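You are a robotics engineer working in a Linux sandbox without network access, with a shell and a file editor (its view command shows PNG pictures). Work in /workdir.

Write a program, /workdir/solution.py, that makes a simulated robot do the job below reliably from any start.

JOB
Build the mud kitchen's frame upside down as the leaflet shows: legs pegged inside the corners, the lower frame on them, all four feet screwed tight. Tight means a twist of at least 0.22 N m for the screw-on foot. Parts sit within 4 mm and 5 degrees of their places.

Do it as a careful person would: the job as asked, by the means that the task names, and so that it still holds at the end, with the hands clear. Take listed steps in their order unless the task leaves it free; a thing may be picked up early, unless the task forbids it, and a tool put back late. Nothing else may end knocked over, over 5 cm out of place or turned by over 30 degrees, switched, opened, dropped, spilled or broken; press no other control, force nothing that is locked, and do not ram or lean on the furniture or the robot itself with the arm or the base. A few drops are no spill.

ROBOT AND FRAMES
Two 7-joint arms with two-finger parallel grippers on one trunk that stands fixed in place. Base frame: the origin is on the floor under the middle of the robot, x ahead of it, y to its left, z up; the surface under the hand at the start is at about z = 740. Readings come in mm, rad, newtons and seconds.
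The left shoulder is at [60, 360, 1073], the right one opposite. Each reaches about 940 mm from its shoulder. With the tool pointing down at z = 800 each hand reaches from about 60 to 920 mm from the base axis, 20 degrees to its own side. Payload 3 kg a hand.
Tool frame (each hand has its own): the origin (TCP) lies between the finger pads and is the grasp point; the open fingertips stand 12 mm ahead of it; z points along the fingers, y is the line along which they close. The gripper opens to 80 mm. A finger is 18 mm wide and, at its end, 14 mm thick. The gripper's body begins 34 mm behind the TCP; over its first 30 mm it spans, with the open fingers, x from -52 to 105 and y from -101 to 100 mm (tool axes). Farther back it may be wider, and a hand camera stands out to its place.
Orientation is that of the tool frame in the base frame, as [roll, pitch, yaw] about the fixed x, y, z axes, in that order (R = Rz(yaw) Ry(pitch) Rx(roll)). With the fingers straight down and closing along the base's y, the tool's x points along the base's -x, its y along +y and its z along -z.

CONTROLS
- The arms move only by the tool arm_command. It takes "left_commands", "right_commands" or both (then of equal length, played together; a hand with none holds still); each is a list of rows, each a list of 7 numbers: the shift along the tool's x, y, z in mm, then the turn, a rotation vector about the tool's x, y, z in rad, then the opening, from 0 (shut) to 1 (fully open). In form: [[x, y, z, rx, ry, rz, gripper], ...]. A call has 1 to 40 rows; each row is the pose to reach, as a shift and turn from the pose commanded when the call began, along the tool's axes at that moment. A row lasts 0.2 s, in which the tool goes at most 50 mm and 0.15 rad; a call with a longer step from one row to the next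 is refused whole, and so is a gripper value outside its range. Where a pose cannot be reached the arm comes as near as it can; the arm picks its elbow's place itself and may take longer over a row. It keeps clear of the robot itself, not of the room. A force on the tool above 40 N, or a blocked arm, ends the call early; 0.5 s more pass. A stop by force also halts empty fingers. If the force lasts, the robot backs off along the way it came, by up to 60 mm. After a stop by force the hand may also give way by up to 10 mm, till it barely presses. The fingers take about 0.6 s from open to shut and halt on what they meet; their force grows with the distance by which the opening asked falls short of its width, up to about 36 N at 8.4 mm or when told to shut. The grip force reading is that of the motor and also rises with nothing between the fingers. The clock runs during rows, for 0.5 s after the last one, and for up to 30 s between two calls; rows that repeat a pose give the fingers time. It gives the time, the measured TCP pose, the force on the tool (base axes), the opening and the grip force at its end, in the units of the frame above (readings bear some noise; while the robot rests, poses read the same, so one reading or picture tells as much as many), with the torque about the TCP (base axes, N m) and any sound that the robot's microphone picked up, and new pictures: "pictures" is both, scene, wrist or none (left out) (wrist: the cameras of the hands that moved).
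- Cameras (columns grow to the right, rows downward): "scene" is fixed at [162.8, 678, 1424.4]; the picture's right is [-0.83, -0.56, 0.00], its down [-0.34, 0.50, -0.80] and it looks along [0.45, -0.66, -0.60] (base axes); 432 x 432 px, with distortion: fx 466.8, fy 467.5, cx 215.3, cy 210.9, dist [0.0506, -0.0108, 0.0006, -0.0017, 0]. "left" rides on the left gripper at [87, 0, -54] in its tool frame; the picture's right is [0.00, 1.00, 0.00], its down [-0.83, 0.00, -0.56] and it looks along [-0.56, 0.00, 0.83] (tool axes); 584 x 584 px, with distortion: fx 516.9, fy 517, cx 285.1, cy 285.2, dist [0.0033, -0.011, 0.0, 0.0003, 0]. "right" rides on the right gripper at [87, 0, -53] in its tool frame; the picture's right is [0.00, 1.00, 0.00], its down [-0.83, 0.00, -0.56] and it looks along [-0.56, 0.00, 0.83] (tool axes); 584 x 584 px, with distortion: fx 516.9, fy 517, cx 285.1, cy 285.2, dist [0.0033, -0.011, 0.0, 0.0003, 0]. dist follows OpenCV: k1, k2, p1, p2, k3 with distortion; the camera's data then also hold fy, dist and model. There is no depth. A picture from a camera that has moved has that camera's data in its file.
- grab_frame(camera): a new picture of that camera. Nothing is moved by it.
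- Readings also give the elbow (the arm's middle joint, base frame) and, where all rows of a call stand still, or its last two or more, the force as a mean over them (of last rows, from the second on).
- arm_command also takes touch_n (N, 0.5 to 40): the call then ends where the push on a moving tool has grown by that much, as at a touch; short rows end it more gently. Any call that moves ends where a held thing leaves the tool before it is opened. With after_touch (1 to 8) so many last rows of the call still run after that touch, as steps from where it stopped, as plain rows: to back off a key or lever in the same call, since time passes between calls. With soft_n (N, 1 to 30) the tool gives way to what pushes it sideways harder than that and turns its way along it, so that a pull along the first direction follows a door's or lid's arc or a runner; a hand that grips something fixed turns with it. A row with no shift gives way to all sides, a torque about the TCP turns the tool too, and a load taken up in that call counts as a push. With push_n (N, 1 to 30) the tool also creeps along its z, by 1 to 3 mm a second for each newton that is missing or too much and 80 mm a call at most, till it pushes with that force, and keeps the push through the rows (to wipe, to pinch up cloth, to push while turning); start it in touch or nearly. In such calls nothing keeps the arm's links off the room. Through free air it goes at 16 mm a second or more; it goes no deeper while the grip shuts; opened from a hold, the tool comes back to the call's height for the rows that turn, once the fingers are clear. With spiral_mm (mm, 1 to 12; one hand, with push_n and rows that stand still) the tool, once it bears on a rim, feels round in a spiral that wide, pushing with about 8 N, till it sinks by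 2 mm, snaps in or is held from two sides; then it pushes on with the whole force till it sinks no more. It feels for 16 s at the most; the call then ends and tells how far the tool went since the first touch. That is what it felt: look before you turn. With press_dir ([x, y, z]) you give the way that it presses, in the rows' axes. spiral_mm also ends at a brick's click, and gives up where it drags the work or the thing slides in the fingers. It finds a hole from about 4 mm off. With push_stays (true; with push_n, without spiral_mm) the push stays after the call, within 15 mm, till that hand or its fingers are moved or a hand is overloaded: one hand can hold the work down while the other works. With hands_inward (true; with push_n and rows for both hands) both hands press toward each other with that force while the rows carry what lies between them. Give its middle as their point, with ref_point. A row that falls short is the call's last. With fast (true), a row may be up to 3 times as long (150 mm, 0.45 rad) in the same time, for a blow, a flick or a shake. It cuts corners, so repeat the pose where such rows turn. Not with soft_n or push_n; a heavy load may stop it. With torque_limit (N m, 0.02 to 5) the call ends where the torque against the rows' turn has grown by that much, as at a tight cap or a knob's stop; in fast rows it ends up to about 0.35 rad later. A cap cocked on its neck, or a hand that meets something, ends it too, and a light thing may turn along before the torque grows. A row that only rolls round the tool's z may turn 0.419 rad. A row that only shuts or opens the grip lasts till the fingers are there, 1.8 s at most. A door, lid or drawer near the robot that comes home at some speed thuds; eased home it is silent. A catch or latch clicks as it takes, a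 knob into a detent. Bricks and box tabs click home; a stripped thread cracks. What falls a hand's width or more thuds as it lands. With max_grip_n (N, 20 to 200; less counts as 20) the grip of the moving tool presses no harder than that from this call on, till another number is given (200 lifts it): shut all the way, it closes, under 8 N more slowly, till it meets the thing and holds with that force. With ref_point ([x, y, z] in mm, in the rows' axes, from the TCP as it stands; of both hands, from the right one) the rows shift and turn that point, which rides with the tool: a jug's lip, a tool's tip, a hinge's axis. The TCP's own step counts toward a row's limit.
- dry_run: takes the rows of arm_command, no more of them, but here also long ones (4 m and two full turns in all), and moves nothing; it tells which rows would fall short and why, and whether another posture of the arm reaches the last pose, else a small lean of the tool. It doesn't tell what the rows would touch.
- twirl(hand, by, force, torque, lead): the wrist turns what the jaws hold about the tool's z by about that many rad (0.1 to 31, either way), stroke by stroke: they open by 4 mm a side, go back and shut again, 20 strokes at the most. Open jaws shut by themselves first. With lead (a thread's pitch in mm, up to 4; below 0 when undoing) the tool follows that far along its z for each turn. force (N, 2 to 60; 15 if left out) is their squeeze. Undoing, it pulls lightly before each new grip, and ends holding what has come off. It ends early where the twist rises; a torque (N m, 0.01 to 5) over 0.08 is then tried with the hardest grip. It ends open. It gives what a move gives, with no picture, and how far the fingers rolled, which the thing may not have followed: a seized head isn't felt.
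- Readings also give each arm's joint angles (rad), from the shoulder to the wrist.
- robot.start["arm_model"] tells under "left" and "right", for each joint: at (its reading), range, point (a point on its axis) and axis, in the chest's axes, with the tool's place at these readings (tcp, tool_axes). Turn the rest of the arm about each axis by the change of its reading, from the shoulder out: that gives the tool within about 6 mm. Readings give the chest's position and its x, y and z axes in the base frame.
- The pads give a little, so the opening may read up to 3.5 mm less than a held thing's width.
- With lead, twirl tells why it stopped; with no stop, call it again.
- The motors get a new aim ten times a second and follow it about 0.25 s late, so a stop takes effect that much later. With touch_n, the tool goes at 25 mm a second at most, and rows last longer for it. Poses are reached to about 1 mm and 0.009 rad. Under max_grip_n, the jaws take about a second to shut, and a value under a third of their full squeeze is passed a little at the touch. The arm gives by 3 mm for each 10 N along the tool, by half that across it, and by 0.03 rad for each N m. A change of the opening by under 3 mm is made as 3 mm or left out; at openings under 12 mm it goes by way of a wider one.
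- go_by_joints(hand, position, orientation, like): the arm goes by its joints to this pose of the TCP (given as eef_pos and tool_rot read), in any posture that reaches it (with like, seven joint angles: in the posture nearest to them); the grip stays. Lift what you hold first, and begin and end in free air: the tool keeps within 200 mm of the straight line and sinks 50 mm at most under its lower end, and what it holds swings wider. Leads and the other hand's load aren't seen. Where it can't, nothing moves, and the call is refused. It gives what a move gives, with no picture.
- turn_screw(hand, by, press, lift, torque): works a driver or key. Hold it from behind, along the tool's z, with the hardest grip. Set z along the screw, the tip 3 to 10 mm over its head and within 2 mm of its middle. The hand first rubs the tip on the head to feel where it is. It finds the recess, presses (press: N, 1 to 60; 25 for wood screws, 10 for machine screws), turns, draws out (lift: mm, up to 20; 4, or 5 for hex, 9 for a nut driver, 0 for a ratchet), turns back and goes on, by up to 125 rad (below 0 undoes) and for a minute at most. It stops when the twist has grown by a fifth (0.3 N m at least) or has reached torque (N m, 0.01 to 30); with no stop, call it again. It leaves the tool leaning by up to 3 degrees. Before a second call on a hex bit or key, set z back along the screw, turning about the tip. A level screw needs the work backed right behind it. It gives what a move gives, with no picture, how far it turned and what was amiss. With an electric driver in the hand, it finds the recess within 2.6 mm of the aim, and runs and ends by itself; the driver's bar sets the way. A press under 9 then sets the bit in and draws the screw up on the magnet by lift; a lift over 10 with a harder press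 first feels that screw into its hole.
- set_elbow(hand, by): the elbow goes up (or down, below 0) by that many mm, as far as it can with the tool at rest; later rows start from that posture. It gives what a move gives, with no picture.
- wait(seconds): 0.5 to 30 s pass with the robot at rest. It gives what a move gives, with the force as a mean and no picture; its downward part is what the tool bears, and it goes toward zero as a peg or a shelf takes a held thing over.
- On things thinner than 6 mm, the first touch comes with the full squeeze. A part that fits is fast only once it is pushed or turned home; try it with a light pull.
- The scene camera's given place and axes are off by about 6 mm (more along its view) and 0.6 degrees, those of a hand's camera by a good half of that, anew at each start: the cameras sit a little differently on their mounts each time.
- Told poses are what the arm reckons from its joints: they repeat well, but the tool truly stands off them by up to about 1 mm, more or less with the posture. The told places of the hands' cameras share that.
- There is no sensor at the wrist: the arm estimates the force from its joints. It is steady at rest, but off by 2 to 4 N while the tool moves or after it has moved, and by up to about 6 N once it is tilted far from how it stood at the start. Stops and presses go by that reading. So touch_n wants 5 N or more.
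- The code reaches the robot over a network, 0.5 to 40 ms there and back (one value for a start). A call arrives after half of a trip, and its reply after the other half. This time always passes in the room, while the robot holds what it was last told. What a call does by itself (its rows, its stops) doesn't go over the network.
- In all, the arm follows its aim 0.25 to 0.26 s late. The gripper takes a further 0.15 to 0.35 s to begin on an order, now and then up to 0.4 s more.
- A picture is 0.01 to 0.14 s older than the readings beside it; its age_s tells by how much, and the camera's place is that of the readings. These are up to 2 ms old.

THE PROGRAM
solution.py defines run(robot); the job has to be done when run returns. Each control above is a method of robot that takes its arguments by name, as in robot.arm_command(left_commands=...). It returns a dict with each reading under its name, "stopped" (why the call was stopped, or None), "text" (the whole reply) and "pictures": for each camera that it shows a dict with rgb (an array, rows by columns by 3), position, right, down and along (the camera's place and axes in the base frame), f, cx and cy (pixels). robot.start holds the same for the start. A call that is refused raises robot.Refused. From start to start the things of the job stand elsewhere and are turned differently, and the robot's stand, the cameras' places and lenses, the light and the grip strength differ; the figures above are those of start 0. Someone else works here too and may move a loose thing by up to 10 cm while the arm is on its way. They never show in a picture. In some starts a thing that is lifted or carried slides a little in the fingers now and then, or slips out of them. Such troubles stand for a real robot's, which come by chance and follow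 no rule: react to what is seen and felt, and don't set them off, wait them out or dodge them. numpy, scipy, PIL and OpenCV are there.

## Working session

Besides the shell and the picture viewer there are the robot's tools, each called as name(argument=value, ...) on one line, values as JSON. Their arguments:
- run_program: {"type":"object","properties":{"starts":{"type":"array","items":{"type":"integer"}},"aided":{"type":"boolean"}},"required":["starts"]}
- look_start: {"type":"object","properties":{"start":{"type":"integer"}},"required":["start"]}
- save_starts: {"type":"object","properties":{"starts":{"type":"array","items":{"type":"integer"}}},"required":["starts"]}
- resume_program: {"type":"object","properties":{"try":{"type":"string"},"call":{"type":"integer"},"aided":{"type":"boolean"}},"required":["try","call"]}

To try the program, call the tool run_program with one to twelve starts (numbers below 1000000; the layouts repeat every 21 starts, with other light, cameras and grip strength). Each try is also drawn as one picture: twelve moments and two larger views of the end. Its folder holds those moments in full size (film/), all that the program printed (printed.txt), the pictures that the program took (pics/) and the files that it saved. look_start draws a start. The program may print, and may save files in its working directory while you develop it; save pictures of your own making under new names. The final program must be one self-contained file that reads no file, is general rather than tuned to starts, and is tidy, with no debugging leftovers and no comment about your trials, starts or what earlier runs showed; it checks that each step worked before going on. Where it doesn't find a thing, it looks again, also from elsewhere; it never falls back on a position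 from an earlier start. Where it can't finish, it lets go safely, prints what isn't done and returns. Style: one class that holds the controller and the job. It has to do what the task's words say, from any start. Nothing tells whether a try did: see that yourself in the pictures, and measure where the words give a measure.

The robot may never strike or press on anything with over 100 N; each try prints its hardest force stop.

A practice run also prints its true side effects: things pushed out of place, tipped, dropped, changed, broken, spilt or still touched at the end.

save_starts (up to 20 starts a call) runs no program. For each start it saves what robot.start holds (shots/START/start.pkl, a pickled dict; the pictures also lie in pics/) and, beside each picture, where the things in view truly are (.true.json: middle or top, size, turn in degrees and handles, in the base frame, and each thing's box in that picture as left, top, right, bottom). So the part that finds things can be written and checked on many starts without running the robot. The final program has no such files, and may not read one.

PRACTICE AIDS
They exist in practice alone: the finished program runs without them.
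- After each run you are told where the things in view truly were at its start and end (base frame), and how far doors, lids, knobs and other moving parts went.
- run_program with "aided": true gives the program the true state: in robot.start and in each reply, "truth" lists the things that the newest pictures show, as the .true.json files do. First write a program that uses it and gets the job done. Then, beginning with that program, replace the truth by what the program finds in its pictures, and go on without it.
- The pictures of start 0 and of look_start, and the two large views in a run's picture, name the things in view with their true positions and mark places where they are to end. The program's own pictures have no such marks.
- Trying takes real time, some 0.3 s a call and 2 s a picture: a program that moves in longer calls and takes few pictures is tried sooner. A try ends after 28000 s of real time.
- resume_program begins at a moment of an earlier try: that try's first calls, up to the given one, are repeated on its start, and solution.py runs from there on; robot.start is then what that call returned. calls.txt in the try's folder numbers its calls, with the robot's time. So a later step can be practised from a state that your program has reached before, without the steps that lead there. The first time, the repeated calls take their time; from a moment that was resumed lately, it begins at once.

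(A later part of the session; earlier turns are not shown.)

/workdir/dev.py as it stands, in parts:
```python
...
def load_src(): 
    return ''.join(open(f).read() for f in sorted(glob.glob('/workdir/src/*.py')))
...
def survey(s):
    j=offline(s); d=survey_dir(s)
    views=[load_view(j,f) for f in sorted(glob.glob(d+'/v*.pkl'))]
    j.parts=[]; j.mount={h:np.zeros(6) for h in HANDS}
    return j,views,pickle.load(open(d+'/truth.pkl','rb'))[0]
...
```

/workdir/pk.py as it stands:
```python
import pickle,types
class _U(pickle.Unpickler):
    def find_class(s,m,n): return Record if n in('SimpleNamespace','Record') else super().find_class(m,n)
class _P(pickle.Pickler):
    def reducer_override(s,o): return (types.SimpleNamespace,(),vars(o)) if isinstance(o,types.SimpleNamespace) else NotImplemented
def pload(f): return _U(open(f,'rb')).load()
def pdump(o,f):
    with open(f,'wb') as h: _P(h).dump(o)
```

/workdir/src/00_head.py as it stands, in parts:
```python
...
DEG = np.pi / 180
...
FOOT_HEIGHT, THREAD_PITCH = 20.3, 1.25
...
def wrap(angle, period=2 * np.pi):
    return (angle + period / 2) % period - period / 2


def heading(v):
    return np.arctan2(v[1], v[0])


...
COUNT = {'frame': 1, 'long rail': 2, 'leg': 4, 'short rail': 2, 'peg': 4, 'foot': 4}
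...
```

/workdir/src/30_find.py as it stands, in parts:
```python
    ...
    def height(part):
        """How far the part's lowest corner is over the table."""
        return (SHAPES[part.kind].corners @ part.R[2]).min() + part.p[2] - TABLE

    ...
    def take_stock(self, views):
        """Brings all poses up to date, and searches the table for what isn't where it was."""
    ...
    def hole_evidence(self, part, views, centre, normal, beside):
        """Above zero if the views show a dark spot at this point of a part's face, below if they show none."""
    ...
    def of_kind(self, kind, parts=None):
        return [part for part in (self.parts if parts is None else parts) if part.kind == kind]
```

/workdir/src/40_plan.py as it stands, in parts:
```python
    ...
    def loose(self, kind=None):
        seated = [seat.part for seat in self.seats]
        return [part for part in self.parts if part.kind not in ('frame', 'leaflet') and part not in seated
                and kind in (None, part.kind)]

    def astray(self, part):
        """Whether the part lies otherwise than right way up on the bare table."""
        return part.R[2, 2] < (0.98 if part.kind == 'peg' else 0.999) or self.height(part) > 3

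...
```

```bash
cd /workdir; cat src/20_vision.py; cat mk.sh devtail.py sab.py sub.py; cat tmp/t20.py; cat kin.sh
```

```text
    # ---------------------------------------------------------------- pictures and edge fitting

    def make_view(self, hand, picture):
        rgb = np.ascontiguousarray(picture['rgb'][:, :, :3])
        axes = np.array([picture['right'], picture['down'], picture['along']], float).T
        left, _, right = np.linalg.svd(axes)
        lens = np.array([picture['f'], picture.get('fy', picture['f']), picture['cx'], picture['cy']], float)
        return Record(hand=hand, rgb=rgb, image=cv2.GaussianBlur(rgb, (0, 0), 0.6),
                      told_p=np.array(picture['position'], float), told_R=left @ right, lens=lens,
                      dist=np.array(picture.get('dist', np.zeros(5)), float), offset=np.zeros(6),
                      hands={h: (*self.tool(h), self.width(h)) for h in HANDS}, labels=None)

    def camera(self, view):
        """The camera's pose, corrected by what is known of its mount."""
        fix = self.mount[view.hand] + view.offset
        return view.told_p + view.told_R @ fix[:3], view.told_R @ turn(fix[3:])

    def project(self, view, points):
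        """Pixels and depths of points."""
        p, R = self.camera(view)
        local = (points - p) @ R
        depth = local[..., 2]
        xy = np.clip(local[..., :2] / np.maximum(depth, 1.0)[..., None], -2, 2)
        x, y = xy[..., 0], xy[..., 1]
        k1, k2, p1, p2, _ = view.dist
        r2 = np.minimum(x * x + y * y, 1.0)
        gain = 1 + k1 * r2 + k2 * r2 * r2
        bent = np.stack([x * gain + 2 * p1 * x * y + p2 * (r2 + 2 * x * x),
                         y * gain + p1 * (r2 + 2 * y * y) + 2 * p2 * x * y], -1)
        return bent * view.lens[:2] + view.lens[2:], depth

    def in_picture(self, view, pixels, depth, border=3):
        rows, columns = view.rgb.shape[:2]
        return (depth > 25) & np.all((pixels > border) & (pixels < np.array([columns, rows]) - 1 - border), -1)

    @staticmethod
    def behind(solids, p, R, points, eye, margin):
        """Which points the solids at this pose, grown by margin, hide from the eye."""
        points, eye = (points - p) @ R, (eye - p) @ R
        hidden = np.zeros(len(points), bool)
        for solid in solids:
            start = points @ solid.normals.T - solid.offsets - margin
            rate = eye @ solid.normals.T - solid.offsets - margin - start
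            cross = -start / np.where(np.abs(rate) < 1e-9, 1e-9, rate)
            enter = np.where(rate <= -1e-9, cross, 0).max(1).clip(0)
            hidden |= enter < np.where(rate > -1e-9, cross, 1).min(1).clip(max=1)
        return hidden

    def hidden(self, view, points, part=None, others=None):
        """Which points are hidden by the hands, by other parts or by their own part."""
        eye = self.camera(view)[0]
        hidden = np.zeros(len(points), bool)
        if not len(points):
            return hidden
        for hand, (p, R, width) in view.hands.items():
            solids = hand_solids(round(width - 3))
            hidden |= self.behind(solids[:4] if hand == view.hand else solids, p, R, points, eye, 2.0)
        for other in self.parts if others is None else others:
            model = SHAPES[other.kind]
            if other is not part and self.behind([model.bounds], other.p, other.R, points, eye, 0.7).any():
                hidden |= self.behind(model.solids, other.p, other.R, points, eye, 0.7)
        if part is not None:
            hidden |= self.behind(SHAPES[part.kind].solids, part.p, part.R, points, eye, -0.15)
        return hidden

    def visible_edges(self, view, part, others=None):
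        """Points on the part's edges that the view shows, with the edges' directions."""
        model = SHAPES[part.kind]
        eye = (self.camera(view)[0] - part.p) @ part.R
        points, tangents, first, second = model.samples.transpose(1, 0, 2)
        sight = unit(eye - points)
        faces = np.array([(sight * first).sum(1), (sight * second).sum(1)])
        facing = faces.max(0) > 0.05
        if part.kind == 'foot':
            facing &= faces.min(0) < 0
        points, tangents = [points[facing]], [tangents[facing]]
        for solid in model.solids:
            if solid.smooth:
                low, high = (half.mean(0) for half in np.split(solid.corners, 2))
                axis, radius = solid.normals[-1], solid.offsets[0] - low @ solid.normals[0] + 0.03
                towards = eye - low - axis * ((eye - low) @ axis)
                lean = min(0.9, radius / np.linalg.norm(towards))
                line = low + (high - low) * np.linspace(0.1, 0.9, int(np.linalg.norm(high - low) / 2.5))[:, None]
                for side in (1, -1):
                    spoke = unit(towards) * lean + side * np.sqrt(1 - lean ** 2) * np.cross(axis, unit(towards))
                    points.append(line + radius * spoke)
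                    tangents.append(np.tile(axis, (len(line), 1)))
        points, tangents = np.vstack(points), np.vstack(tangents)
        world = points @ part.R.T + part.p
        shown = self.in_picture(view, *self.project(view, world), border=6)
        shown[shown] = ~self.hidden(view, world[shown], part, others)
        return points[shown], tangents[shown]

    def match_edges(self, view, part, reach, others=None):
        """Looks across each modelled edge, up to reach pixels, for the edge in the picture."""
        points, tangents = self.visible_edges(view, part, others)
        world = points @ part.R.T + part.p
        pixels, depth = self.project(view, world)
        zoom = np.clip(300 / np.median(depth), 1, 3) if len(points) else 1
        reach *= zoom
        along = unit(self.project(view, world + tangents @ part.R.T * 0.5)[0] - pixels)
        across = along[:, ::-1] * (1, -1)
        steps = np.arange(-np.ceil(reach) - 1.5, np.ceil(reach) + 1.6, 0.5)
        match = Record(view=view, part=part, points=points, tangents=tangents, across=across, zoom=zoom,
                       target=pixels, weight=np.zeros(0))
        if not len(points):
            return match
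        profile = 0
        for shift in (-1, 0, 1):
            where = (pixels + shift * along)[:, None] + across[:, None] * steps[:, None]
            profile += cv2.remap(view.image, where.astype(np.float32), None, cv2.INTER_LINEAR,
                                 borderMode=cv2.BORDER_REPLICATE) / 3.0
        change = profile[:, 2:] - profile[:, :-2]
        level = profile[:, 1:-1].mean(2, keepdims=True)
        tint = change - change.mean(2, keepdims=True)
        slope = np.sqrt((change ** 2).mean(2) + 4 * (tint ** 2).mean(2)) * np.sqrt(128 / (level[..., 0] + 20))
        middle = slope[:, 1:-1]
        peak = (middle >= slope[:, :-2]) & (middle > slope[:, 2:])
        best = (peak * np.sqrt(middle) * np.exp(-0.5 * (steps[2:-2] / reach) ** 2 / 0.6)).argmax(1)
        row = np.arange(len(points))
        before, top, after = slope[row, best], slope[row, best + 1], slope[row, best + 2]
        offset = steps[best + 2] + 0.25 * ((before - after) / np.minimum(before - 2 * top + after, -1e-3)).clip(-2, 2)
        match.target = pixels + across * offset[:, None]
        match.weight = peak[row, best] * np.clip((top - 3) / 12, 0, 1) / zoom
        return match

    def edge_errors(self, match):
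        world = match.points @ match.part.R.T + match.part.p
        return world, ((self.project(match.view, world)[0] - match.target) * match.across).sum(1)

    def fit(self, parts, views, spreads, reaches=(6, 3, 2), others=None, cameras=False):
        """Moves the parts until their edges lie on those in the views, and rates each part's fit.

        A spread tells how far its part may stray from where it is now: three shifts and three turns
        in base axes, or their covariance. With cameras, the cameras' mounts are fitted too.
        """
        blocks = [np.diag(np.square(s)) if np.ndim(s) == 1 else s for s in spreads]
        if cameras:
            blocks += [np.diag(np.square([3, 3, 3, 0.005, 0.005, 0.005]))] * 2
            blocks += [np.diag(np.square([0.4, 0.4, 0.4, 0.0004, 0.0004, 0.0004]))] * len(views)
        size = 6 * len(blocks)
        prior = np.zeros((size, size))
        for i, block in enumerate(blocks):
            prior[6 * i:6 * i + 6, 6 * i:6 * i + 6] = np.linalg.inv(block)
        state = np.zeros((len(blocks), 6))
        if cameras:
            state[len(parts):] = [self.mount[h] for h in HANDS] + [v.offset for v in views]
        for reach in reaches:
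            matches = [(i, k, self.match_edges(view, part, reach, others))
                       for i, part in enumerate(parts) for k, view in enumerate(views)]
            for scale in (0.6, 0.4, 0.3, 0.25):
                normal, gradient = prior.copy(), prior @ state.ravel()
                for i, k, match in matches:
                    if len(match.points) < 4:
                        continue
                    world, error = self.edge_errors(match)
                    eye, R = self.camera(match.view)
                    local = (world - eye) @ R
                    pull = match.across * match.view.lens[:2] / local[:, 2:]
                    pull = np.c_[pull, -(pull * local[:, :2]).sum(1) / local[:, 2]]
                    jacobian = np.c_[pull @ R.T, np.cross(world - match.part.p, pull @ R.T)]
                    used = [i]
                    if cameras:
                        by_camera = -np.c_[pull, np.cross(local, pull)]
                        jacobian = np.c_[jacobian, by_camera, by_camera]
                        used += [len(parts) + HANDS.index(match.view.hand), len(parts) + 2 + k]
                    weight = match.weight / (1 + (error / (scale * reach * match.zoom)) ** 2) ** 2
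                    index = (6 * np.array(used)[:, None] + np.arange(6)).ravel()
                    normal[np.ix_(index, index)] += jacobian.T @ (jacobian * weight[:, None])
                    gradient[index] += jacobian.T @ (weight * error)
                step = -np.linalg.solve(normal, gradient).reshape(-1, 6)
                state += step
                for part, move in zip(parts, step):
                    part.p, part.R = part.p + move[:3], turn(move[3:]) @ part.R
                if cameras:
                    self.mount = dict(zip(HANDS, state[len(parts):].copy()))
                    for view, offset in zip(views, state[len(parts) + 2:].copy()):
                        view.offset = offset
        for i, part in enumerate(parts):
            own = [match for j, _, match in matches if j == i]
            good = np.concatenate([(np.abs(self.edge_errors(m)[1]) < 1.2 * m.zoom) & (m.weight * m.zoom > 0.1)
                                   for m in own])
            lengthwise = np.concatenate([np.abs(m.tangents[:, 0]) > 0.99 for m in own])
            split = 'rail' in part.kind and min(lengthwise.sum(), (~lengthwise).sum()) >= 4
            groups = [good[lengthwise], good[~lengthwise]] if split else [good]
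            part.support, part.quality = int(good.sum()), min(group.sum() / max(len(group), 1) for group in groups)
# usage: mk.sh [statefile [steps]]
cd /workdir; (cat src/*.py devtail.py; if [ -n "$1" ]; then echo "STATE='$(realpath $1)'; STEPS=${2:-60}"; else echo "STATE=None"; fi) > solution.py; python3 -m py_compile solution.py

import pickle, time, copy, types, traceback, sys
np.set_printoptions(precision=2,suppress=True,linewidth=170)
exec(open('/workdir/pk.py').read())
LOG=open('log.txt','w',buffering=1)
def log(*a): print(*a,file=LOG)
class Spy:
    def __init__(s,robot):
        s.r=robot; s.start=robot.start; s.n=0; s.Refused=robot.Refused; s.truth={}; s.last=robot.start
    def __getattr__(s,name):
        f=getattr(s.r,name)
        def call(**k):
            r=f(**k); s.n+=1; s.last=r
            for t in r.get('truth') or []: s.truth[t['name']]=t
            if name not in('grab_frame','dry_run'):
                h=k.get('hand') or ('left' if 'left_commands' in k else 'right')
                opts={a:b for a,b in k.items() if not a.endswith('commands') and a!='hand'}
                where='<'.join([x.name for x in traceback.extract_stack()[:-1] if x.name not in('follow','move','shift','travel','<module>')][::-1][:2])
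                log(f" #{s.n} {r['clock']:.0f}s {where} {h[0]} n{len(k.get(h+'_commands',[]))} p{r[h+'_eef_pos']} F{r[h+'_contact_force']} w{r[h+'_grip_width']} q{np.round(r[h+'_joint angles'],1)}",opts or '',r.get('fingers rolled',''),('STOP '+r['stopped'].replace('the force on the tool','F').replace('stopped in ','')[:110]) if r['stopped'] else '', ('SOUND '+str([(a,b) for a,b in r.items() if 'sound' in a or 'hear' in a])) if any('sound' in a or 'hear' in a for a in r) else '')
            return r
        return call
class Dev(Builder):
    def __init__(s,robot,state=None):
        if state:
            vars(s).update(pload(state)); s.robot=Spy(robot); s.now=robot.start; s.robot.n=s.calls
        else: super().__init__(Spy(robot))
    def look(s,hand):
        v=super().look(hand)
        rec=dict(vars(v)); rec['image']=None; rec['rgb']=cv2.imencode('.jpg',v.rgb,[cv2.IMWRITE_JPEG_QUALITY,97,cv2.IMWRITE_JPEG_SAMPLING_FACTOR,0x111111])[1]; rec['truth']=s.robot.last.get('truth')
        pdump((rec,[dict(vars(p)) for p in s.parts],s.mount),f'v{s.robot.n:04d}.pkl')
        log(f' #{s.robot.n} look {hand[0]}','<'.join([x.name for x in traceback.extract_stack()[:-1]][::-1][:3]))
        return v
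    def fit(s,parts,views,*a,**k):
        before=[(p.p.copy(),p.R.copy()) for p in parts]
        super().fit(parts,views,*a,**k)
        if len(views)==1 and len(parts)==1:
            p=parts[0]; log(f'    fit {p.kind} {p.p} d{p.p-before[0][0]} r{turn_of(p.R@before[0][1].T)/DEG} q{p.quality:.2f} n{p.support}')
    def state(s):
        s.calls=s.robot.n; pdump({k:v for k,v in vars(s).items() if k not in('robot','now')},f's{s.robot.n:04d}.pkl'); log('STATE',s.robot.n)
    def next_step(s):
        s.state()
        try: return super().next_step()
        except Exception as e:
            log('SETBACK',s.robot.n,e,'>'.join(f.name for f in traceback.extract_tb(e.__traceback__)[2:])); s.state(); raise
    def stud_tip(s,v,e):
        t=super().stud_tip(v,e); log('    stud',t,t-e); return t
    def rehearse(s,g):
        c=super().rehearse(g); log('REHEARSE',g.p,c); return c
    def pick(s,part,way):
        log('PICK',part.kind,way.hand,part.p,'tilt %.0f'%np.degrees(np.arccos(np.clip(-(part.R@way.R)[2,2],-1,1))),'ease %.0f'%way.ease); super().pick(part,way)
    def put_down(s,hand,spot):
        log('PUT',spot.p); super().put_down(hand,spot)
    def inspect(s,hand,seat):
        o=super().inspect(hand,seat); log('INSPECT',seat.kind,seat.p,o@s.frame.R@seat.R); return o
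    def twist(s,hand):
        t=super().twist(hand); log('   T %.2f'%t); return t
    def snug(s,hand):
        t=super().snug(hand); log('TWIST %.2f'%t); return t
    def rub_down(s,hand,seat,height,reach):
        r=super().rub_down(hand,seat,height,reach); log('RUB %.1f %.1f'%(height,s.tool(hand)[0][2])); return r
    def survey(s):
        try: super().survey()
        except Exception as e:
            log('SETBACK',s.robot.n,e,'>'.join(f.name for f in traceback.extract_tb(e.__traceback__)[1:])); raise
        for p in s.loose(): log('   LOOSE',p.kind,p.p,'up',p.R[2],'q%.2f'%p.quality)
def run(robot):
    j=Dev(robot,STATE); t0=time.time()
    try:
        if STATE and STEPS:
            for _ in range(STEPS):
                if not j.next_step(): break
        else: j.build()
    except Exception as e:
        print('FAIL',repr(e)[:200],'call',j.robot.n,'>'.join(f.name for f in traceback.extract_tb(e.__traceback__)[1:])); log(traceback.format_exc())
    j.state()
    print('seated',sum(s.part is not None for s in j.seats),'clock %.0f real %.0f'%(j.now['clock'],time.time()-t0))

class Sab(Dev):
    def drop(s,kind,rng,hard):
        parts=[p for p in s.loose(kind) if p.R[2,2]>.9]; rng.shuffle(parts)
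        for part in parts:
            ways=s.grasps(part,s.obstacles([part]),not(hard and kind=='foot'))
            if hard and kind=='foot': ways=[w for w in ways if w.R[2,2]>-.9] or ways
            if ways: break
        else: return
        way=ways[0]; h=way.hand; s.pick(part,way)
        for k in range(200):
            p,R=s.tool(h)
            p=p+np.r_[rng.normal(0,50,2)*(k>-1),rng.uniform(20,150)]
            if hard:
                R=R@turn({'leg':Y*rng.uniform(-.4,.4),'peg':Y*rng.uniform(-.6,.6),'foot':Y*rng.choice([-1,1])*rng.uniform(1.1,2.2)}.get(kind,X*rng.choice([-1,1])*rng.uniform(.9,1.5)))
            if s.posture(h,p,R).slack>15 and s.room(h,p[None],R[None])[0]>12 and s.route(h,(p,R)) is not None: break
        s.travel(h,p,R); log('DROP',kind,part.p,part.R[2])
        s.set_jaws(h,80); s.held[h]=None; s.parts.remove(part)
        s.shift(h,-60*s.tool(h)[1][:,2]); s.free_hands()
    def sabotage(s):
        rng=np.random.default_rng(int(abs(s.now['left_eef_pos'][0]*1000+s.now['right_eef_pos'][1]*10)))
        s.survey()
        for kind in 'peg','foot',rng.choice(['long rail','short rail']),'leg':
            try: s.drop(str(kind),rng,rng.random()<.75)
            except Setback as e: log('SETBACK',e); s.free_hands()
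        s.state()
        try: s.survey()
        except Setback as e: pass
        s.state()
def run(robot):
    j=Sab(robot); j.sabotage()
    pickle.dump(j.robot.truth,open('truth.pkl','wb'))
def sub(f,a,b,n=1):
    f='/workdir/'+(f if '/' in f or f.startswith(('dev','kin','sab')) else 'src/'+f)
    s=open(f).read(); assert s.count(a)>=1,(f,a); open(f,'w').write(s.replace(a,b,n))
def cut(f,a,b,new):
    f='/workdir/'+(f if '/' in f or f.startswith(('dev','kin','sab')) else 'src/'+f)
    s=open(f).read(); i=s.index(a); j=s.index(b,i) if b else len(s); open(f,'w').write(s[:i]+new+s[j:])
exec(open('/workdir/dev.py').read()); exec(load_src())
for s in map(int,sys.argv[1:]):
    j,views,truth=survey(s); t0=time.time()
    j.take_stock(views)
    out=[]
    for leg in j.of_kind('leg'):
        t=min((t for t in truth if 'leg' in t['name']),key=lambda t:np.linalg.norm(np.array(t['centre'])[:2]-leg.p[:2]))
        d=np.linalg.norm(np.array(t['centre'])[:2]-leg.p[:2])
        out.append('%.0f/%.0f/%.2f'%(d,np.degrees(wrap(heading(leg.R[:,0])-t['yaw']*DEG,np.pi)),j.hole_evidence(leg,views)))
    print(s,{k:len(j.of_kind(k)) for k in COUNT}==COUNT,out,'%.0fs'%(time.time()-t0),flush=True)
export OMP_NUM_THREADS=1 OPENBLAS_NUM_THREADS=1; (python3 kin.py 0 1 2 3 4 5 6 7 8 9 > tmp/o1 2>&1 &  python3 kin.py 10 11 12 13 14 15 16 17 18 19 > tmp/o2 2>&1; wait); cat tmp/o1 tmp/o2
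```

```bash
cd /workdir; cat dev.py kin.py tmp/stray.py tmp/p4.py tmp/p5.py tmp/p6.py; ls runs | tail -30
```

```text
import glob,pickle,json,numpy as np,cv2,sys,time
np.set_printoptions(precision=2,suppress=True,linewidth=160)
def draw(J,view,parts,scale=2,others=None,reach=2):
    im=cv2.resize(view.rgb[:,:,::-1],None,fx=scale,fy=scale,interpolation=cv2.INTER_CUBIC)
    for part in parts:
        m=J.match_edges(view,part,reach,others)
        if not len(m.points): continue
        w,e=J.edge_errors(m); px=J.project(view,w)[0]
        for q,ee,ww in zip(px,e,m.weight):
            c=(255,0,0) if ww<.1 else (0,255,0) if abs(ee)<.6 else (0,255,255) if abs(ee)<1.2 else (0,0,255)
            q=((q+.5)*scale-.5)*16
            cv2.circle(im,(int(q[0]),int(q[1])),int(14*max(1,scale*.6)),c,-1,cv2.LINE_AA,4)
    return im
def grid(ims,out,cols=3):
    ims=list(ims)
    while len(ims)%cols: ims.append(np.zeros_like(ims[0]))
    cv2.imwrite(out,np.vstack([np.hstack(ims[i:i+cols]) for i in range(0,len(ims),cols)]))
def load_src(): 
    return ''.join(open(f).read() for f in sorted(glob.glob('/workdir/src/*.py')))
def offline(start=0):
    return Builder(Record(start=pickle.load(open(f'/workdir/shots/{start}/start.pkl','rb'))))
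def load_view(j,path):
    rec,parts,mount=pload(path)
    v=Record(**rec); v.rgb=cv2.imdecode(v.rgb,1); v.image=cv2.GaussianBlur(v.rgb,(0,0),.6); v.labels=None
    j.parts=[Record(**p) for p in parts]; j.mount=mount
    return v

def survey_dir(s): return [d for d in sorted(glob.glob(f'/workdir/runs/0[12][019]_start{s}')) if int(d.split('/')[-1][:3]) in (19,20,21)][0]
def survey(s):
    j=offline(s); d=survey_dir(s)
    views=[load_view(j,f) for f in sorted(glob.glob(d+'/v*.pkl'))]
    j.parts=[]; j.mount={h:np.zeros(6) for h in HANDS}
    return j,views,pickle.load(open(d+'/truth.pkl','rb'))[0]
def found(s):
    j=offline(s); j.parts,j.mount,j.table_top,off,j.table_tint=pload(f'/workdir/tmp/found{s}.pkl'); j.unseen=NOTHING; return j
def plan_map(j,extra=(),k=.28,title=''):
    im=np.full((int(900*k),int(1600*k),3),40,np.uint8)
    def poly(P,c,fill=True):
        q=cv2.convexHull(np.c_[(750-P[:,1])*k,(1230-P[:,0])*k].round().astype(np.int32))
        cv2.fillConvexPoly(im,q,c) if fill else cv2.polylines(im,[q],True,c,1)
    poly(j.table_top.corners,(70,110,70))
    col={'frame':(90,150,200),'leg':(0,255,255),'peg':(0,0,255),'foot':(0,0,0),'leaflet':(220,220,220)}
    for p in j.parts:
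        for so in (SHAPES[p.kind].solids if p.kind=='peg' else [SHAPES[p.kind].bounds]): poly(so.corners@p.R.T+p.p,col.get(p.kind,(160,210,240)))
    for p in extra: poly(SHAPES[p.kind].bounds.corners@p.R.T+p.p,(255,0,255),False)
    cv2.putText(im,title,(3,18),0,.55,(255,255,255),1)
    return im
exec(open('/workdir/pk.py').read())
# planner-only dry simulation: moves succeed, pictures are skipped
exec(open('/workdir/dev.py').read()); exec(load_src())
import re,traceback
class Kin(Builder):
    log=''
    def follow(s,hand,places,turns,**o):
        s.rowsn+=len(places); sl=s.posture(hand,places,turns).slack.min()
        if sl<-3: s.log+=f' [slack {sl:.0f} {s.doing} {places[s.posture(hand,places,turns).slack.argmin()].round()} {s.posture(hand,places[-1],turns[-1]).twist:.1f} '+[x.name for x in traceback.extract_stack() if x.name in('push_peg','bring','hover','look_at','fit_peg','pick','put_down')][-1]+']'
        n=dict(s.now); n[hand+'_eef_pos']=places[-1]; n[hand+'_tool_rot']=Rotation.from_matrix(turns[-1]).as_euler('xyz'); n['stopped']=None
        n[hand+'_grip_width']=s.opening[hand] or (s.grip_width(s.attempt[0],turns[-1]) if s.attempt else 0); s.take(n)
        if o.get('touch_n') in (5,6) and s.doing=='foot': return 'touch'
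    def go(s,hand,p,R):
        s.goal=(hand,p,R); super().go(hand,p,R)
    def rehearse(s,g):
        c=super().rehearse(g); s.log+=f'{c},'; return c
    def look(s,h): s.looks+=1
    def recheck(s,*a): pass
    def see_frame(s,*a): pass
    def fit(s,parts,*a,**k):
        for p in parts: p.quality=1
    def roll(s,*a,**k): pass
    def stud_tip(s,v,e): return e
    def tighten(s,hand,seat): s.shift(hand,50*Z)
    def force(s,hand):
        s.k=-getattr(s,'k',-1); return Z*10*s.k
    def grip_foot(s,*a): pass
    def wind_back(s,*a): pass
    def pick(s,part,way):
        s.doing=part.kind; s.log+=f' {way.hand[0].upper()}{part.kind[:3]}'; s.src=part.p; tilt=np.degrees(np.arccos(np.clip(-(part.R@way.R)[2,2],-1,1)))
        if tilt>1 and part.kind!='peg': s.log+='/%.0f'%tilt
        super().pick(part,way)
    def put_down(s,h,spot): s.log+='(%.0f,%.0f>%.0f,%.0f)'%(*s.src[:2]/10,*spot.p[:2]/10); super().put_down(h,spot)
for st in map(int,sys.argv[1:] if __name__=="__main__" else []):
    j=found(st); j.__class__=Kin; j.frame=j.of_kind('frame')[0]; t0=time.time(); j.rowsn=j.looks=0; j.doing=''
    try:
        for h in sorted(HANDS,key=lambda h:-abs(j.tool(h)[0][1]))*2: j.go_home(h)
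        j.choose_work_pose()
        for k in range(70):
            if not j.next_step(): break
    except Setback as e:
        j.log+=f' !!! {e} '+'>'.join(f.name for f in traceback.extract_tb(e.__traceback__)[2:])
        j.robot=None; j.now={k:v for k,v in j.now.items() if k!='pictures'}; pdump(vars(j),f'/workdir/tmp/kin{st}.pkl')
    j.log=re.sub(r'( [LR](peg|lon|sho)){8}',' ..',j.log)
    print(st,j.log,f'| {j.rowsn*.2:.0f}s {j.looks}pics cpu{time.time()-t0:.0f}',flush=True)
exec(open('/workdir/dev.py').read()); exec(load_src())
def case(run,first=True,n=16):
    d=glob.glob(f'/workdir/runs/0{run}')[0]
    st=sorted(glob.glob(d+'/s0*.pkl'))
    j=offline(0)
    s=[pload(f) for f in st]
    return j,d,st,s
def load_case(run,idx=0,n=16):
    d=glob.glob(f'/workdir/runs/0{run}')[0]
    f=sorted(glob.glob(d+'/s0*.pkl'))[idx] if isinstance(idx,int) else d+f'/s{idx}.pkl'
    j=offline(0); S=pload(f); c=S['calls']
    fs=[g for g in sorted(glob.glob(d+'/v*.pkl')) if int(g[-8:-4])>c]
    views=[load_view(j,g) for g in fs]
    views=[v for v in views if v.hands[v.hand][0][2]>1150][:n]
    vars(j).update(S)
    for h,p in j.held.items():
        if p is not None: j.parts.remove(p); j.held[h]=None
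    return j,views
exec(open('/workdir/tmp/stray.py').read())
import os
def stocked(r):
    j,views=load_case(r); f=f'/workdir/tmp/st{r}.pkl'
    if os.path.exists(f): vars(j).update(pload(f))
    else:
        j.take_stock(views); pdump({k:v for k,v in vars(j).items() if k not in('robot','now')},f)
    j.unseen=NOTHING; j.work_pose=j.frame
    return j
if __name__=='__main__':
  for r in sys.argv[1:]:
    j=stocked(r)
    for p in j.loose():
        if j.astray(p):
            t=time.time(); ways=j.grasps(p,j.obstacles([p]),False); plan=j.parking(p,HANDS)
            print(r,p.kind,p.p.round(),p.R[2],len(ways),'ways','%.1fs'%(time.time()-t),end=' ')
            if not plan: print('NONE',len(j.handovers(p,ways))); continue
            w=plan.way; f=w.first or w
            print(f.hand,f.p.round(),'picktilt %.0f'%np.degrees(np.arccos(-(p.R@f.R)[2,2].clip(-1,1))),'spot',plan.spot.p.round(),'puttilt %.0f'%np.degrees(np.arccos(-w.R[2,2].clip(-1,1))))
            if w.first: print('       taker',w.p,'giver z',(w.air.R@f.R)[:,2],'x',(w.air.R@f.R)[:,0],'taker z',(w.air.R@w.R)[:,2],'x',(w.air.R@w.R)[:,0],'twist %.1f merit %.0f'%(w.twist,w.merit))
sys_argv=None
exec(open('/workdir/tmp/p4.py').read().split("if __name__")[0])
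ims=[]
for r in sys.argv[1:]:
    j=stocked(r)
    for p in j.loose():
        if j.astray(p) and not j.grasps(p,j.obstacles([p]),False):
            T=GRASPS[p.kind]; idx=np.flatnonzero((p.R@T.R)[:,2,2]<-.6); P,R=pose_in(p,T.p[idx],T.R[idx]); rise=j.off_table(P,R); P[:,2]+=rise
            print(r,p.kind,p.p.round(),len(idx),'rise',rise.min().round(1))
            for h in HANDS:
                sl=j.posture(h,P,R).slack; ok=(sl>0)&(rise<9)
                print('   ',h,'reach',ok.sum(),'best slack %.0f'%sl.max(),'alone',(j.ease(h,P,R,T.opening,NOTHING[:0] if 0 else blocks_of([box((5000,5001),(0,1),(0,1))]))[ok]>0).sum(),end=' blockers:')
                for o in j.parts:
                    if o is not p and ok.any():
                        n=(j.ease(h,P[ok],R[ok],T.opening,j.obstacles(parts=[o]))>0).sum(); n0=(j.ease(h,P[ok],R[ok],T.opening,blocks_of([box((5000,5001),(0,1),(0,1))]))>0).sum()
                        if n<n0: print(f' {o.kind}{o.p[:2].round()}:{n}',end='')
                print()
    ims.append(plan_map(j,[p for p in j.loose() if j.astray(p)],title=r))
grid(ims,'/workdir/tmp/a.png',3)
exec(open('/workdir/tmp/p4.py').read().split("if __name__")[0])
for r in sys.argv[1:]:
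    j=stocked(r)
    for p in j.loose():
        if j.astray(p) and 'rail' in p.kind:
            ways=j.grasps(p,j.obstacles([p]),False); H=j.handovers(p,ways)
            places,turns=j.free_places(p,NOTHING); fixed=j.obstacles([p]); print(r,p.kind,len(places),'free', (places[:,1]>0).sum())
            for w in H:
                tp,tt=places+turns@w.p,turns@w.R; po=j.posture(w.hand,tp,tt)
                a=po.slack>20; b=a&(np.abs(po.twist-w.twist)<2.5); near=np.flatnonzero(b)
                e=j.ease(w.hand,tp[near],tt[near],42,fixed)
                print('  ',w.hand,w.p,'twist %.1f'%w.twist,a.sum(),b.sum(),(j.off_table(tp[near],tt[near])<2).sum() if len(near) else 0,(e>15).sum())
# side foot clearance
T=GRASPS['foot']; tops=np.flatnonzero(T.R[:,2,2]<-.8)
def swept(p,R,o): return np.concatenate([blocks_at(hand_blocks(o),p-b*R[...,2],R) for b in (0,30,60)],-3)
for name,grp,o in [('flats off %d'%k,grasp_group([(0,-10,k)],[0],[0],ON_SIDE),26) for k in (6,10,13)]+[('dia tilt %d'%t,grasp_group([(0,0,8)],[0],[t]),39) for t in (120,135,150,-120,-135,-150)]:
    p,R,_=grp[0]
    for to in 50,42:
        g=gaps(swept(T.p[tops],T.R[tops],to),swept(p,R,o),15); i=g.argmax()
        print(name,to,'%.1f'%g.max(),T.p[tops[i]],'tilt %.0f'%np.degrees(np.arccos(-T.R[tops[i],2,2])),'cam up' if T.R[tops[i],2,0]>0 else 'cam down')
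023_start8
023_start9
024_start7
025_start7
026_start7
027_start7
028_start21
028_start26
028_start31
028_start32
028_start33
028_start34
028_start35
028_start36
028_start37
028_start38
028_start39
028_start40
029_start42
029_start43
029_start44
029_start45
029_start46
029_start47
029_start48
029_start49
029_start50
029_start51
029_start52
029_start53
```

```bash
cd /workdir; cat > tmp/t20.py <<'EOF'
exec(open('/workdir/dev.py').read()); exec(load_src())
for s in map(int,sys.argv[1:]):
    j,views,truth=survey(s); t0=time.time()
    j.take_stock(views)
    out=[]
    for leg in j.of_kind('leg'):
        t=min((t for t in truth if 'leg' in t['name']),key=lambda t:np.linalg.norm(np.array(t['centre'])[:2]-leg.p[:2]))
        d=np.linalg.norm(np.array(t['centre'])[:2]-leg.p[:2])
        out.append('%.0f/%.0f'%(d,np.degrees(wrap(heading(leg.R[:,0])-t['yaw']*DEG,np.pi))))
    feet=['%.2f/%.2f'%(j.hole_evidence(f,views,FOOT_HEIGHT*Z,Z,X),j.hole_evidence(f,views,0*Z,-Z,X)) for f in j.of_kind('foot')]
    print(s,{k:len(j.of_kind(k)) for k in COUNT}==COUNT,out,feet,'astray',[(p.kind,p.R[2,2].round(3),j.height(p).round(1)) for p in j.loose() if j.astray(p)],'minq %.2f'%min(p.quality for p in j.loose()),'%.0fs'%(time.time()-t0),flush=True)
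EOF
export OMP_NUM_THREADS=1 OPENBLAS_NUM_THREADS=1; (python3 tmp/t20.py 0 1 2 3 4 5 6 7 8 9 > tmp/o1 2>&1 &  python3 tmp/t20.py 10 11 12 13 14 15 16 17 18 19 > tmp/o2 2>&1; wait); cat tmp/o1 tmp/o2
```

```text
0 True ['0/0', '0/1', '1/0', '1/0'] ['-0.86/0.00', '-0.88/0.00', '-0.94/0.00', '-1.31/0.00'] astray [] minq 0.74 21s
1 True ['1/0', '2/0', '2/0', '2/1'] ['-1.06/0.00', '-1.23/0.00', '-0.56/0.00', '-1.02/0.00'] astray [] minq 0.79 23s
2 True ['1/-0', '2/0', '1/1', '1/-0'] ['-0.91/0.00', '-0.97/0.00', '-0.99/0.00', '-0.94/0.00'] astray [] minq 0.73 22s
3 True ['3/0', '2/1', '2/1', '3/-0'] ['-0.70/0.00', '-0.88/0.00', '-0.91/0.00', '-1.12/0.00'] astray [] minq 0.75 20s
4 True ['1/0', '1/-0', '0/0', '1/1'] ['-1.20/0.00', '-0.90/0.00', '-0.97/0.00', '-0.96/0.00'] astray [] minq 0.80 20s
5 True ['0/-0', '1/0', '1/0', '1/1'] ['-1.23/0.00', '-0.72/0.00', '-1.11/0.00', '-1.05/0.00'] astray [] minq 0.82 26s
6 True ['1/0', '2/0', '0/1', '1/1'] ['-1.14/0.00', '-0.98/0.00', '-1.43/0.00', '-1.36/0.00'] astray [] minq 0.81 21s
7 True ['1/1', '1/1', '2/1', '1/0'] ['-0.82/0.00', '-0.94/0.00', '-0.85/0.00', '-1.32/0.00'] astray [] minq 0.77 24s
8 True ['1/1', '1/-0', '1/0', '0/-0'] ['-0.70/0.00', '-0.86/0.00', '-1.22/0.00', '-1.11/0.00'] astray [] minq 0.79 21s
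9 True ['1/2', '2/1', '1/0', '1/1'] ['-1.39/0.00', '-0.45/0.00', '-1.39/0.00', '-0.45/0.00'] astray [] minq 0.76 20s
10 True ['2/0', '4/1', '3/0', '2/0'] ['-1.32/0.00', '-0.67/0.00', '-0.55/0.00', '-0.80/0.00'] astray [] minq 0.78 27s
11 True ['2/-0', '1/1', '1/1', '1/0'] ['-1.16/0.00', '-1.01/0.00', '-0.94/0.00', '-1.11/0.00'] astray [] minq 0.79 24s
12 True ['1/-0', '1/1', '1/1', '1/0'] ['-1.24/0.00', '-1.10/0.00', '-1.14/0.00', '-1.08/0.00'] astray [] minq 0.78 23s
13 True ['1/0', '1/0', '1/-0', '1/1'] ['-0.83/0.00', '-1.16/0.00', '-0.93/0.00', '-0.56/0.00'] astray [] minq 0.80 22s
14 True ['1/0', '1/1', '1/1', '0/0'] ['-1.21/0.00', '-0.74/0.00', '-1.19/0.00', '-0.94/0.00'] astray [] minq 0.80 21s
15 True ['1/-0', '1/0', '2/1', '2/0'] ['-1.06/0.00', '-0.75/0.00', '-1.11/0.00', '-0.99/0.00'] astray [] minq 0.78 22s
16 True ['0/2', '1/-0', '1/-1', '1/0'] ['-0.42/0.00', '-1.11/0.00', '-1.18/0.00', '-1.30/0.00'] astray [] minq 0.80 21s
17 True ['1/-0', '1/1', '1/1', '1/0'] ['-1.31/0.00', '-0.79/0.00', '-1.23/0.00', '-0.91/0.00'] astray [] minq 0.79 22s
18 True ['2/-0', '1/1', '1/-0', '1/1'] ['-1.11/0.00', '-1.18/0.00', '-1.23/0.00', '-0.71/0.00'] astray [] minq 0.79 22s
19 True ['1/1', '0/0', '1/1', '0/0'] ['-1.28/0.00', '-1.14/0.00', '-1.06/0.00', '-1.04/0.00'] astray [] minq 0.79 25s
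```

```bash
cd /workdir; timeout 560 bash kin.sh | cut -c1-330
```

```text
0 4,24,23,4, Lfoo(49,-23>45,-21) Lfoo/30(78,14>78,18) Rfra(68,-17>64,-12) Rleg Lleg Lleg Rleg .. Rfoo Lfoo Lfoo Rfoo | 331s 92pics cpu14
1 17,12,52,32, Lleg(69,15>69,48) Lpeg(58,26>57,54) Rfoo/30(52,-11>57,-42) Lfoo/15(64,25>63,36) Lleg(72,28>75,54) Llon/15(94,42>84,45) Rleg(76,-20>63,-39) Rleg(78,-27>81,-48) Rfoo/30(83,-19>72,-54) Lfra/15(75,-1>60,4) Lsho/15(84,17>66,63) Rleg Lleg Lleg Rleg .. Rfoo Rfoo Lfoo Lfoo | 418s 124pics cpu44
2 25,25,6,6, Lleg(52,-14>51,-27) Rfoo/30(80,-11>81,-24) Lfoo(60,28>60,60) Rfoo/15(61,-16>69,-24) Rfra(63,8>62,6) Lleg Lleg Rleg Lleg .. Lfoo Lfoo Rfoo Rfoo | 360s 100pics cpu17
3 7,7,6,6, Rfoo/15(89,-35>69,-57) Lfoo/30(72,17>72,42) Lleg/15(81,16>78,12) Lleg/45(94,19>84,18) Lfra(67,-10>58,-6) Lleg/15 Lleg Rleg Rleg .. Rfoo Rfoo Lfoo Lfoo | 355s 100pics cpu23
4 7,6,7,8, Rleg/15(80,-12>84,-45) Lsho(70,17>78,36) Rfoo/15(73,-25>69,-45) Rfoo/15(52,11>48,12) Lfra(56,-6>66,4) Rleg/15 Rleg Lleg Lleg .. Rfoo Rfoo Lfoo Lfoo | 361s 100pics cpu30
5 4,6,5,6, Lfoo(72,31>72,33) Lfoo/15(86,27>81,33) Rfoo/15(84,-10>78,-39) Rfoo/15(82,-16>72,-54) Lleg/30 Lleg/15 Rleg Rleg .. Lfoo Rfoo Rfoo Lfoo | 339s 96pics cpu19
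6 22,23,24,25,24,24,24,5, Lfoo/30(84,37>75,60) Lfoo/15(76,30>63,48) Lfra(65,4>60,8) Lfoo/30(86,4>60,-24) Rleg/30 Lleg/30 Lleg Rleg Rpeg Lpeg Lpeg Rpeg Rlon [slack -4 long rail [ 717.  -27. 1057.] 1.4 hover] Llon Rsho Lsho Lfoo Lfoo Rfoo Rfoo | 345s 96pics cpu22
7 7,7,7,9, Rleg(61,-16>63,-27) Rfoo/15(46,-14>48,-21) Lfoo/30(79,31>81,36) Rleg(75,-13>81,-39) Rfoo/15(85,-18>81,-48) Lfra(62,7>60,2) Rleg Lleg Rleg Lleg .. Rfoo Rfoo Lfoo Lfoo | 371s 104pics cpu32
8 23,6,8,25, Rfoo/30(79,-27>78,-54) Lleg(77,34>78,57) Lfoo/30(77,27>78,33) Rfra(63,1>60,0) Lfoo/30(82,-0>66,57) Lleg Rleg Lleg Rleg .. Rfoo Rfoo Lfoo Lfoo | 363s 100pics cpu28
9 6,7,130,7, Rpeg(50,-26>51,-27) Rfoo(72,-24>72,-33) Lfoo/30(41,-14>57,33) Lfoo/30(40,16>45,42) Lleg(63,25>72,48) Lfoo/30(76,26>66,30) Lleg/15 Rleg Lleg Rleg .. Rfoo Lfoo Lfoo Lfoo | 373s 104pics cpu41
10 6,8,7,9, Lfoo(59,12>60,15) Rfoo/30(86,-49>81,-51) Rfoo/15(42,2>54,18) Rpeg(49,19>48,21) Rleg(77,-34>72,-51) Rfoo/15(77,-29>66,-57) Rleg Rleg Lleg Lleg .. Lfoo Lfoo Rfoo Rfoo | 359s 104pics cpu27
11 3,6,6,6, Lfoo/30(66,18>66,24) Rleg(71,-31>54,-36) Rfoo(77,-30>81,-42) Rleg/15 Lleg/15 Rleg Rleg .. Lfoo Lfoo Rfoo Rfoo | 318s 92pics cpu17
12 24,5,24,23, Lfoo(64,29>63,57) Rfra(59,-1>60,0) Lleg/45(83,1>78,-15) Lfoo/30(83,7>81,54) Rleg/15 Lleg Rleg Lleg .. Lfoo Rfoo Lfoo Rfoo | 353s 96pics cpu18
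13 10,14,13,14, Lpeg(45,24>54,33) Rleg/15(80,-1>60,-24) Rfoo/15(82,-9>81,-48) Lleg(81,19>81,30) Lfoo/15(82,9>57,45) Lleg Lleg Rleg Rleg .. Rfoo Lfoo Lfoo Rfoo/30(84,-20>81,-27) Rfoo | 374s 104pics cpu33
14 4,7,47,6, Rleg/45(94,-31>84,-48) Rfoo/30(69,-31>72,-42) Rleg(81,-31>78,-42) Rfoo(82,-20>78,-60) Rleg/15 Lleg/30 Lleg/15 Rleg .. Rfoo Rfoo Lfoo Lfoo | 349s 96pics cpu23
15 2,6,4,11, Lfoo/15(70,13>78,27) Lfoo/15(85,22>81,18) Rleg/15 Lleg/15 Rleg/15 Lleg .. Rfoo Lfoo Lfoo Rfoo | 316s 88pics cpu29
16 2,4,4,5, Rleg(49,15>42,3) Lfoo(78,6>78,21) Lleg Rleg Rleg Rleg Lpeg Lpeg Rpeg Rpeg [slack -3 peg [ 403. -292.  868.] -1.9 bring] Rlon Llon Lsho Rsho Lfoo Lfoo Rfoo Rfoo | 308s 88pics cpu26
17 6,5,6,5, Lleg(64,15>72,21) Rfoo(55,-29>72,-39) Rfoo(64,-35>72,-48) Lfra(65,-6>60,-6) Lleg Rleg Lleg Rleg .. Rfoo Rfoo Lfoo Lfoo | 328s 96pics cpu26
18 7,7,5,4, Lpeg(54,14>51,33) Rpeg(48,22>48,24) Lfra(65,-12>56,-2) Rleg/15 Lleg Lleg Rleg .. Rfoo Lfoo Lfoo Rfoo | 341s 92pics cpu25
19 3,5,4,3, Lfoo/15(59,22>48,48) Lfra(60,-4>60,0) Rleg Lleg Rleg Lleg .. Rfoo Rfoo Lfoo Lfoo | 322s 88pics cpu18
```

```bash
cd /workdir; bash mk.sh; ls -la solution.py; cat stats.py
```

```text
-rw-r--r-- 1 agent agent 107621 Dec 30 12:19 solution.py
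import sys,glob,re
for d in sorted(glob.glob(f'/workdir/runs/{sys.argv[1]}_start*')):
    out=[];cur=None
    for l in open(d+'/log.txt'):
        if l.startswith('PICK'):
            k=l[5:].split(' left')[0].split(' right')[0]; cur=[k[0].upper() if 'rail' in k else k[:2] if k[0]=='f' else k[0],0,'']; out.append(cur)
        elif cur and l.startswith('PUT'): cur[2]+='>'
        elif l.startswith('SETBACK'): out.append(['!'+l.split()[1],0,''])
        elif cur and re.search(r"look . (check_load<fit_peg|check_load<bring<fit_leg|check_load<engages)|carry<catches .*touch_n",l): cur[1]+=1
    print(d.split('_')[-1],' '.join(f"{a}{n or ''}{c}" for a,n,c in out))
```

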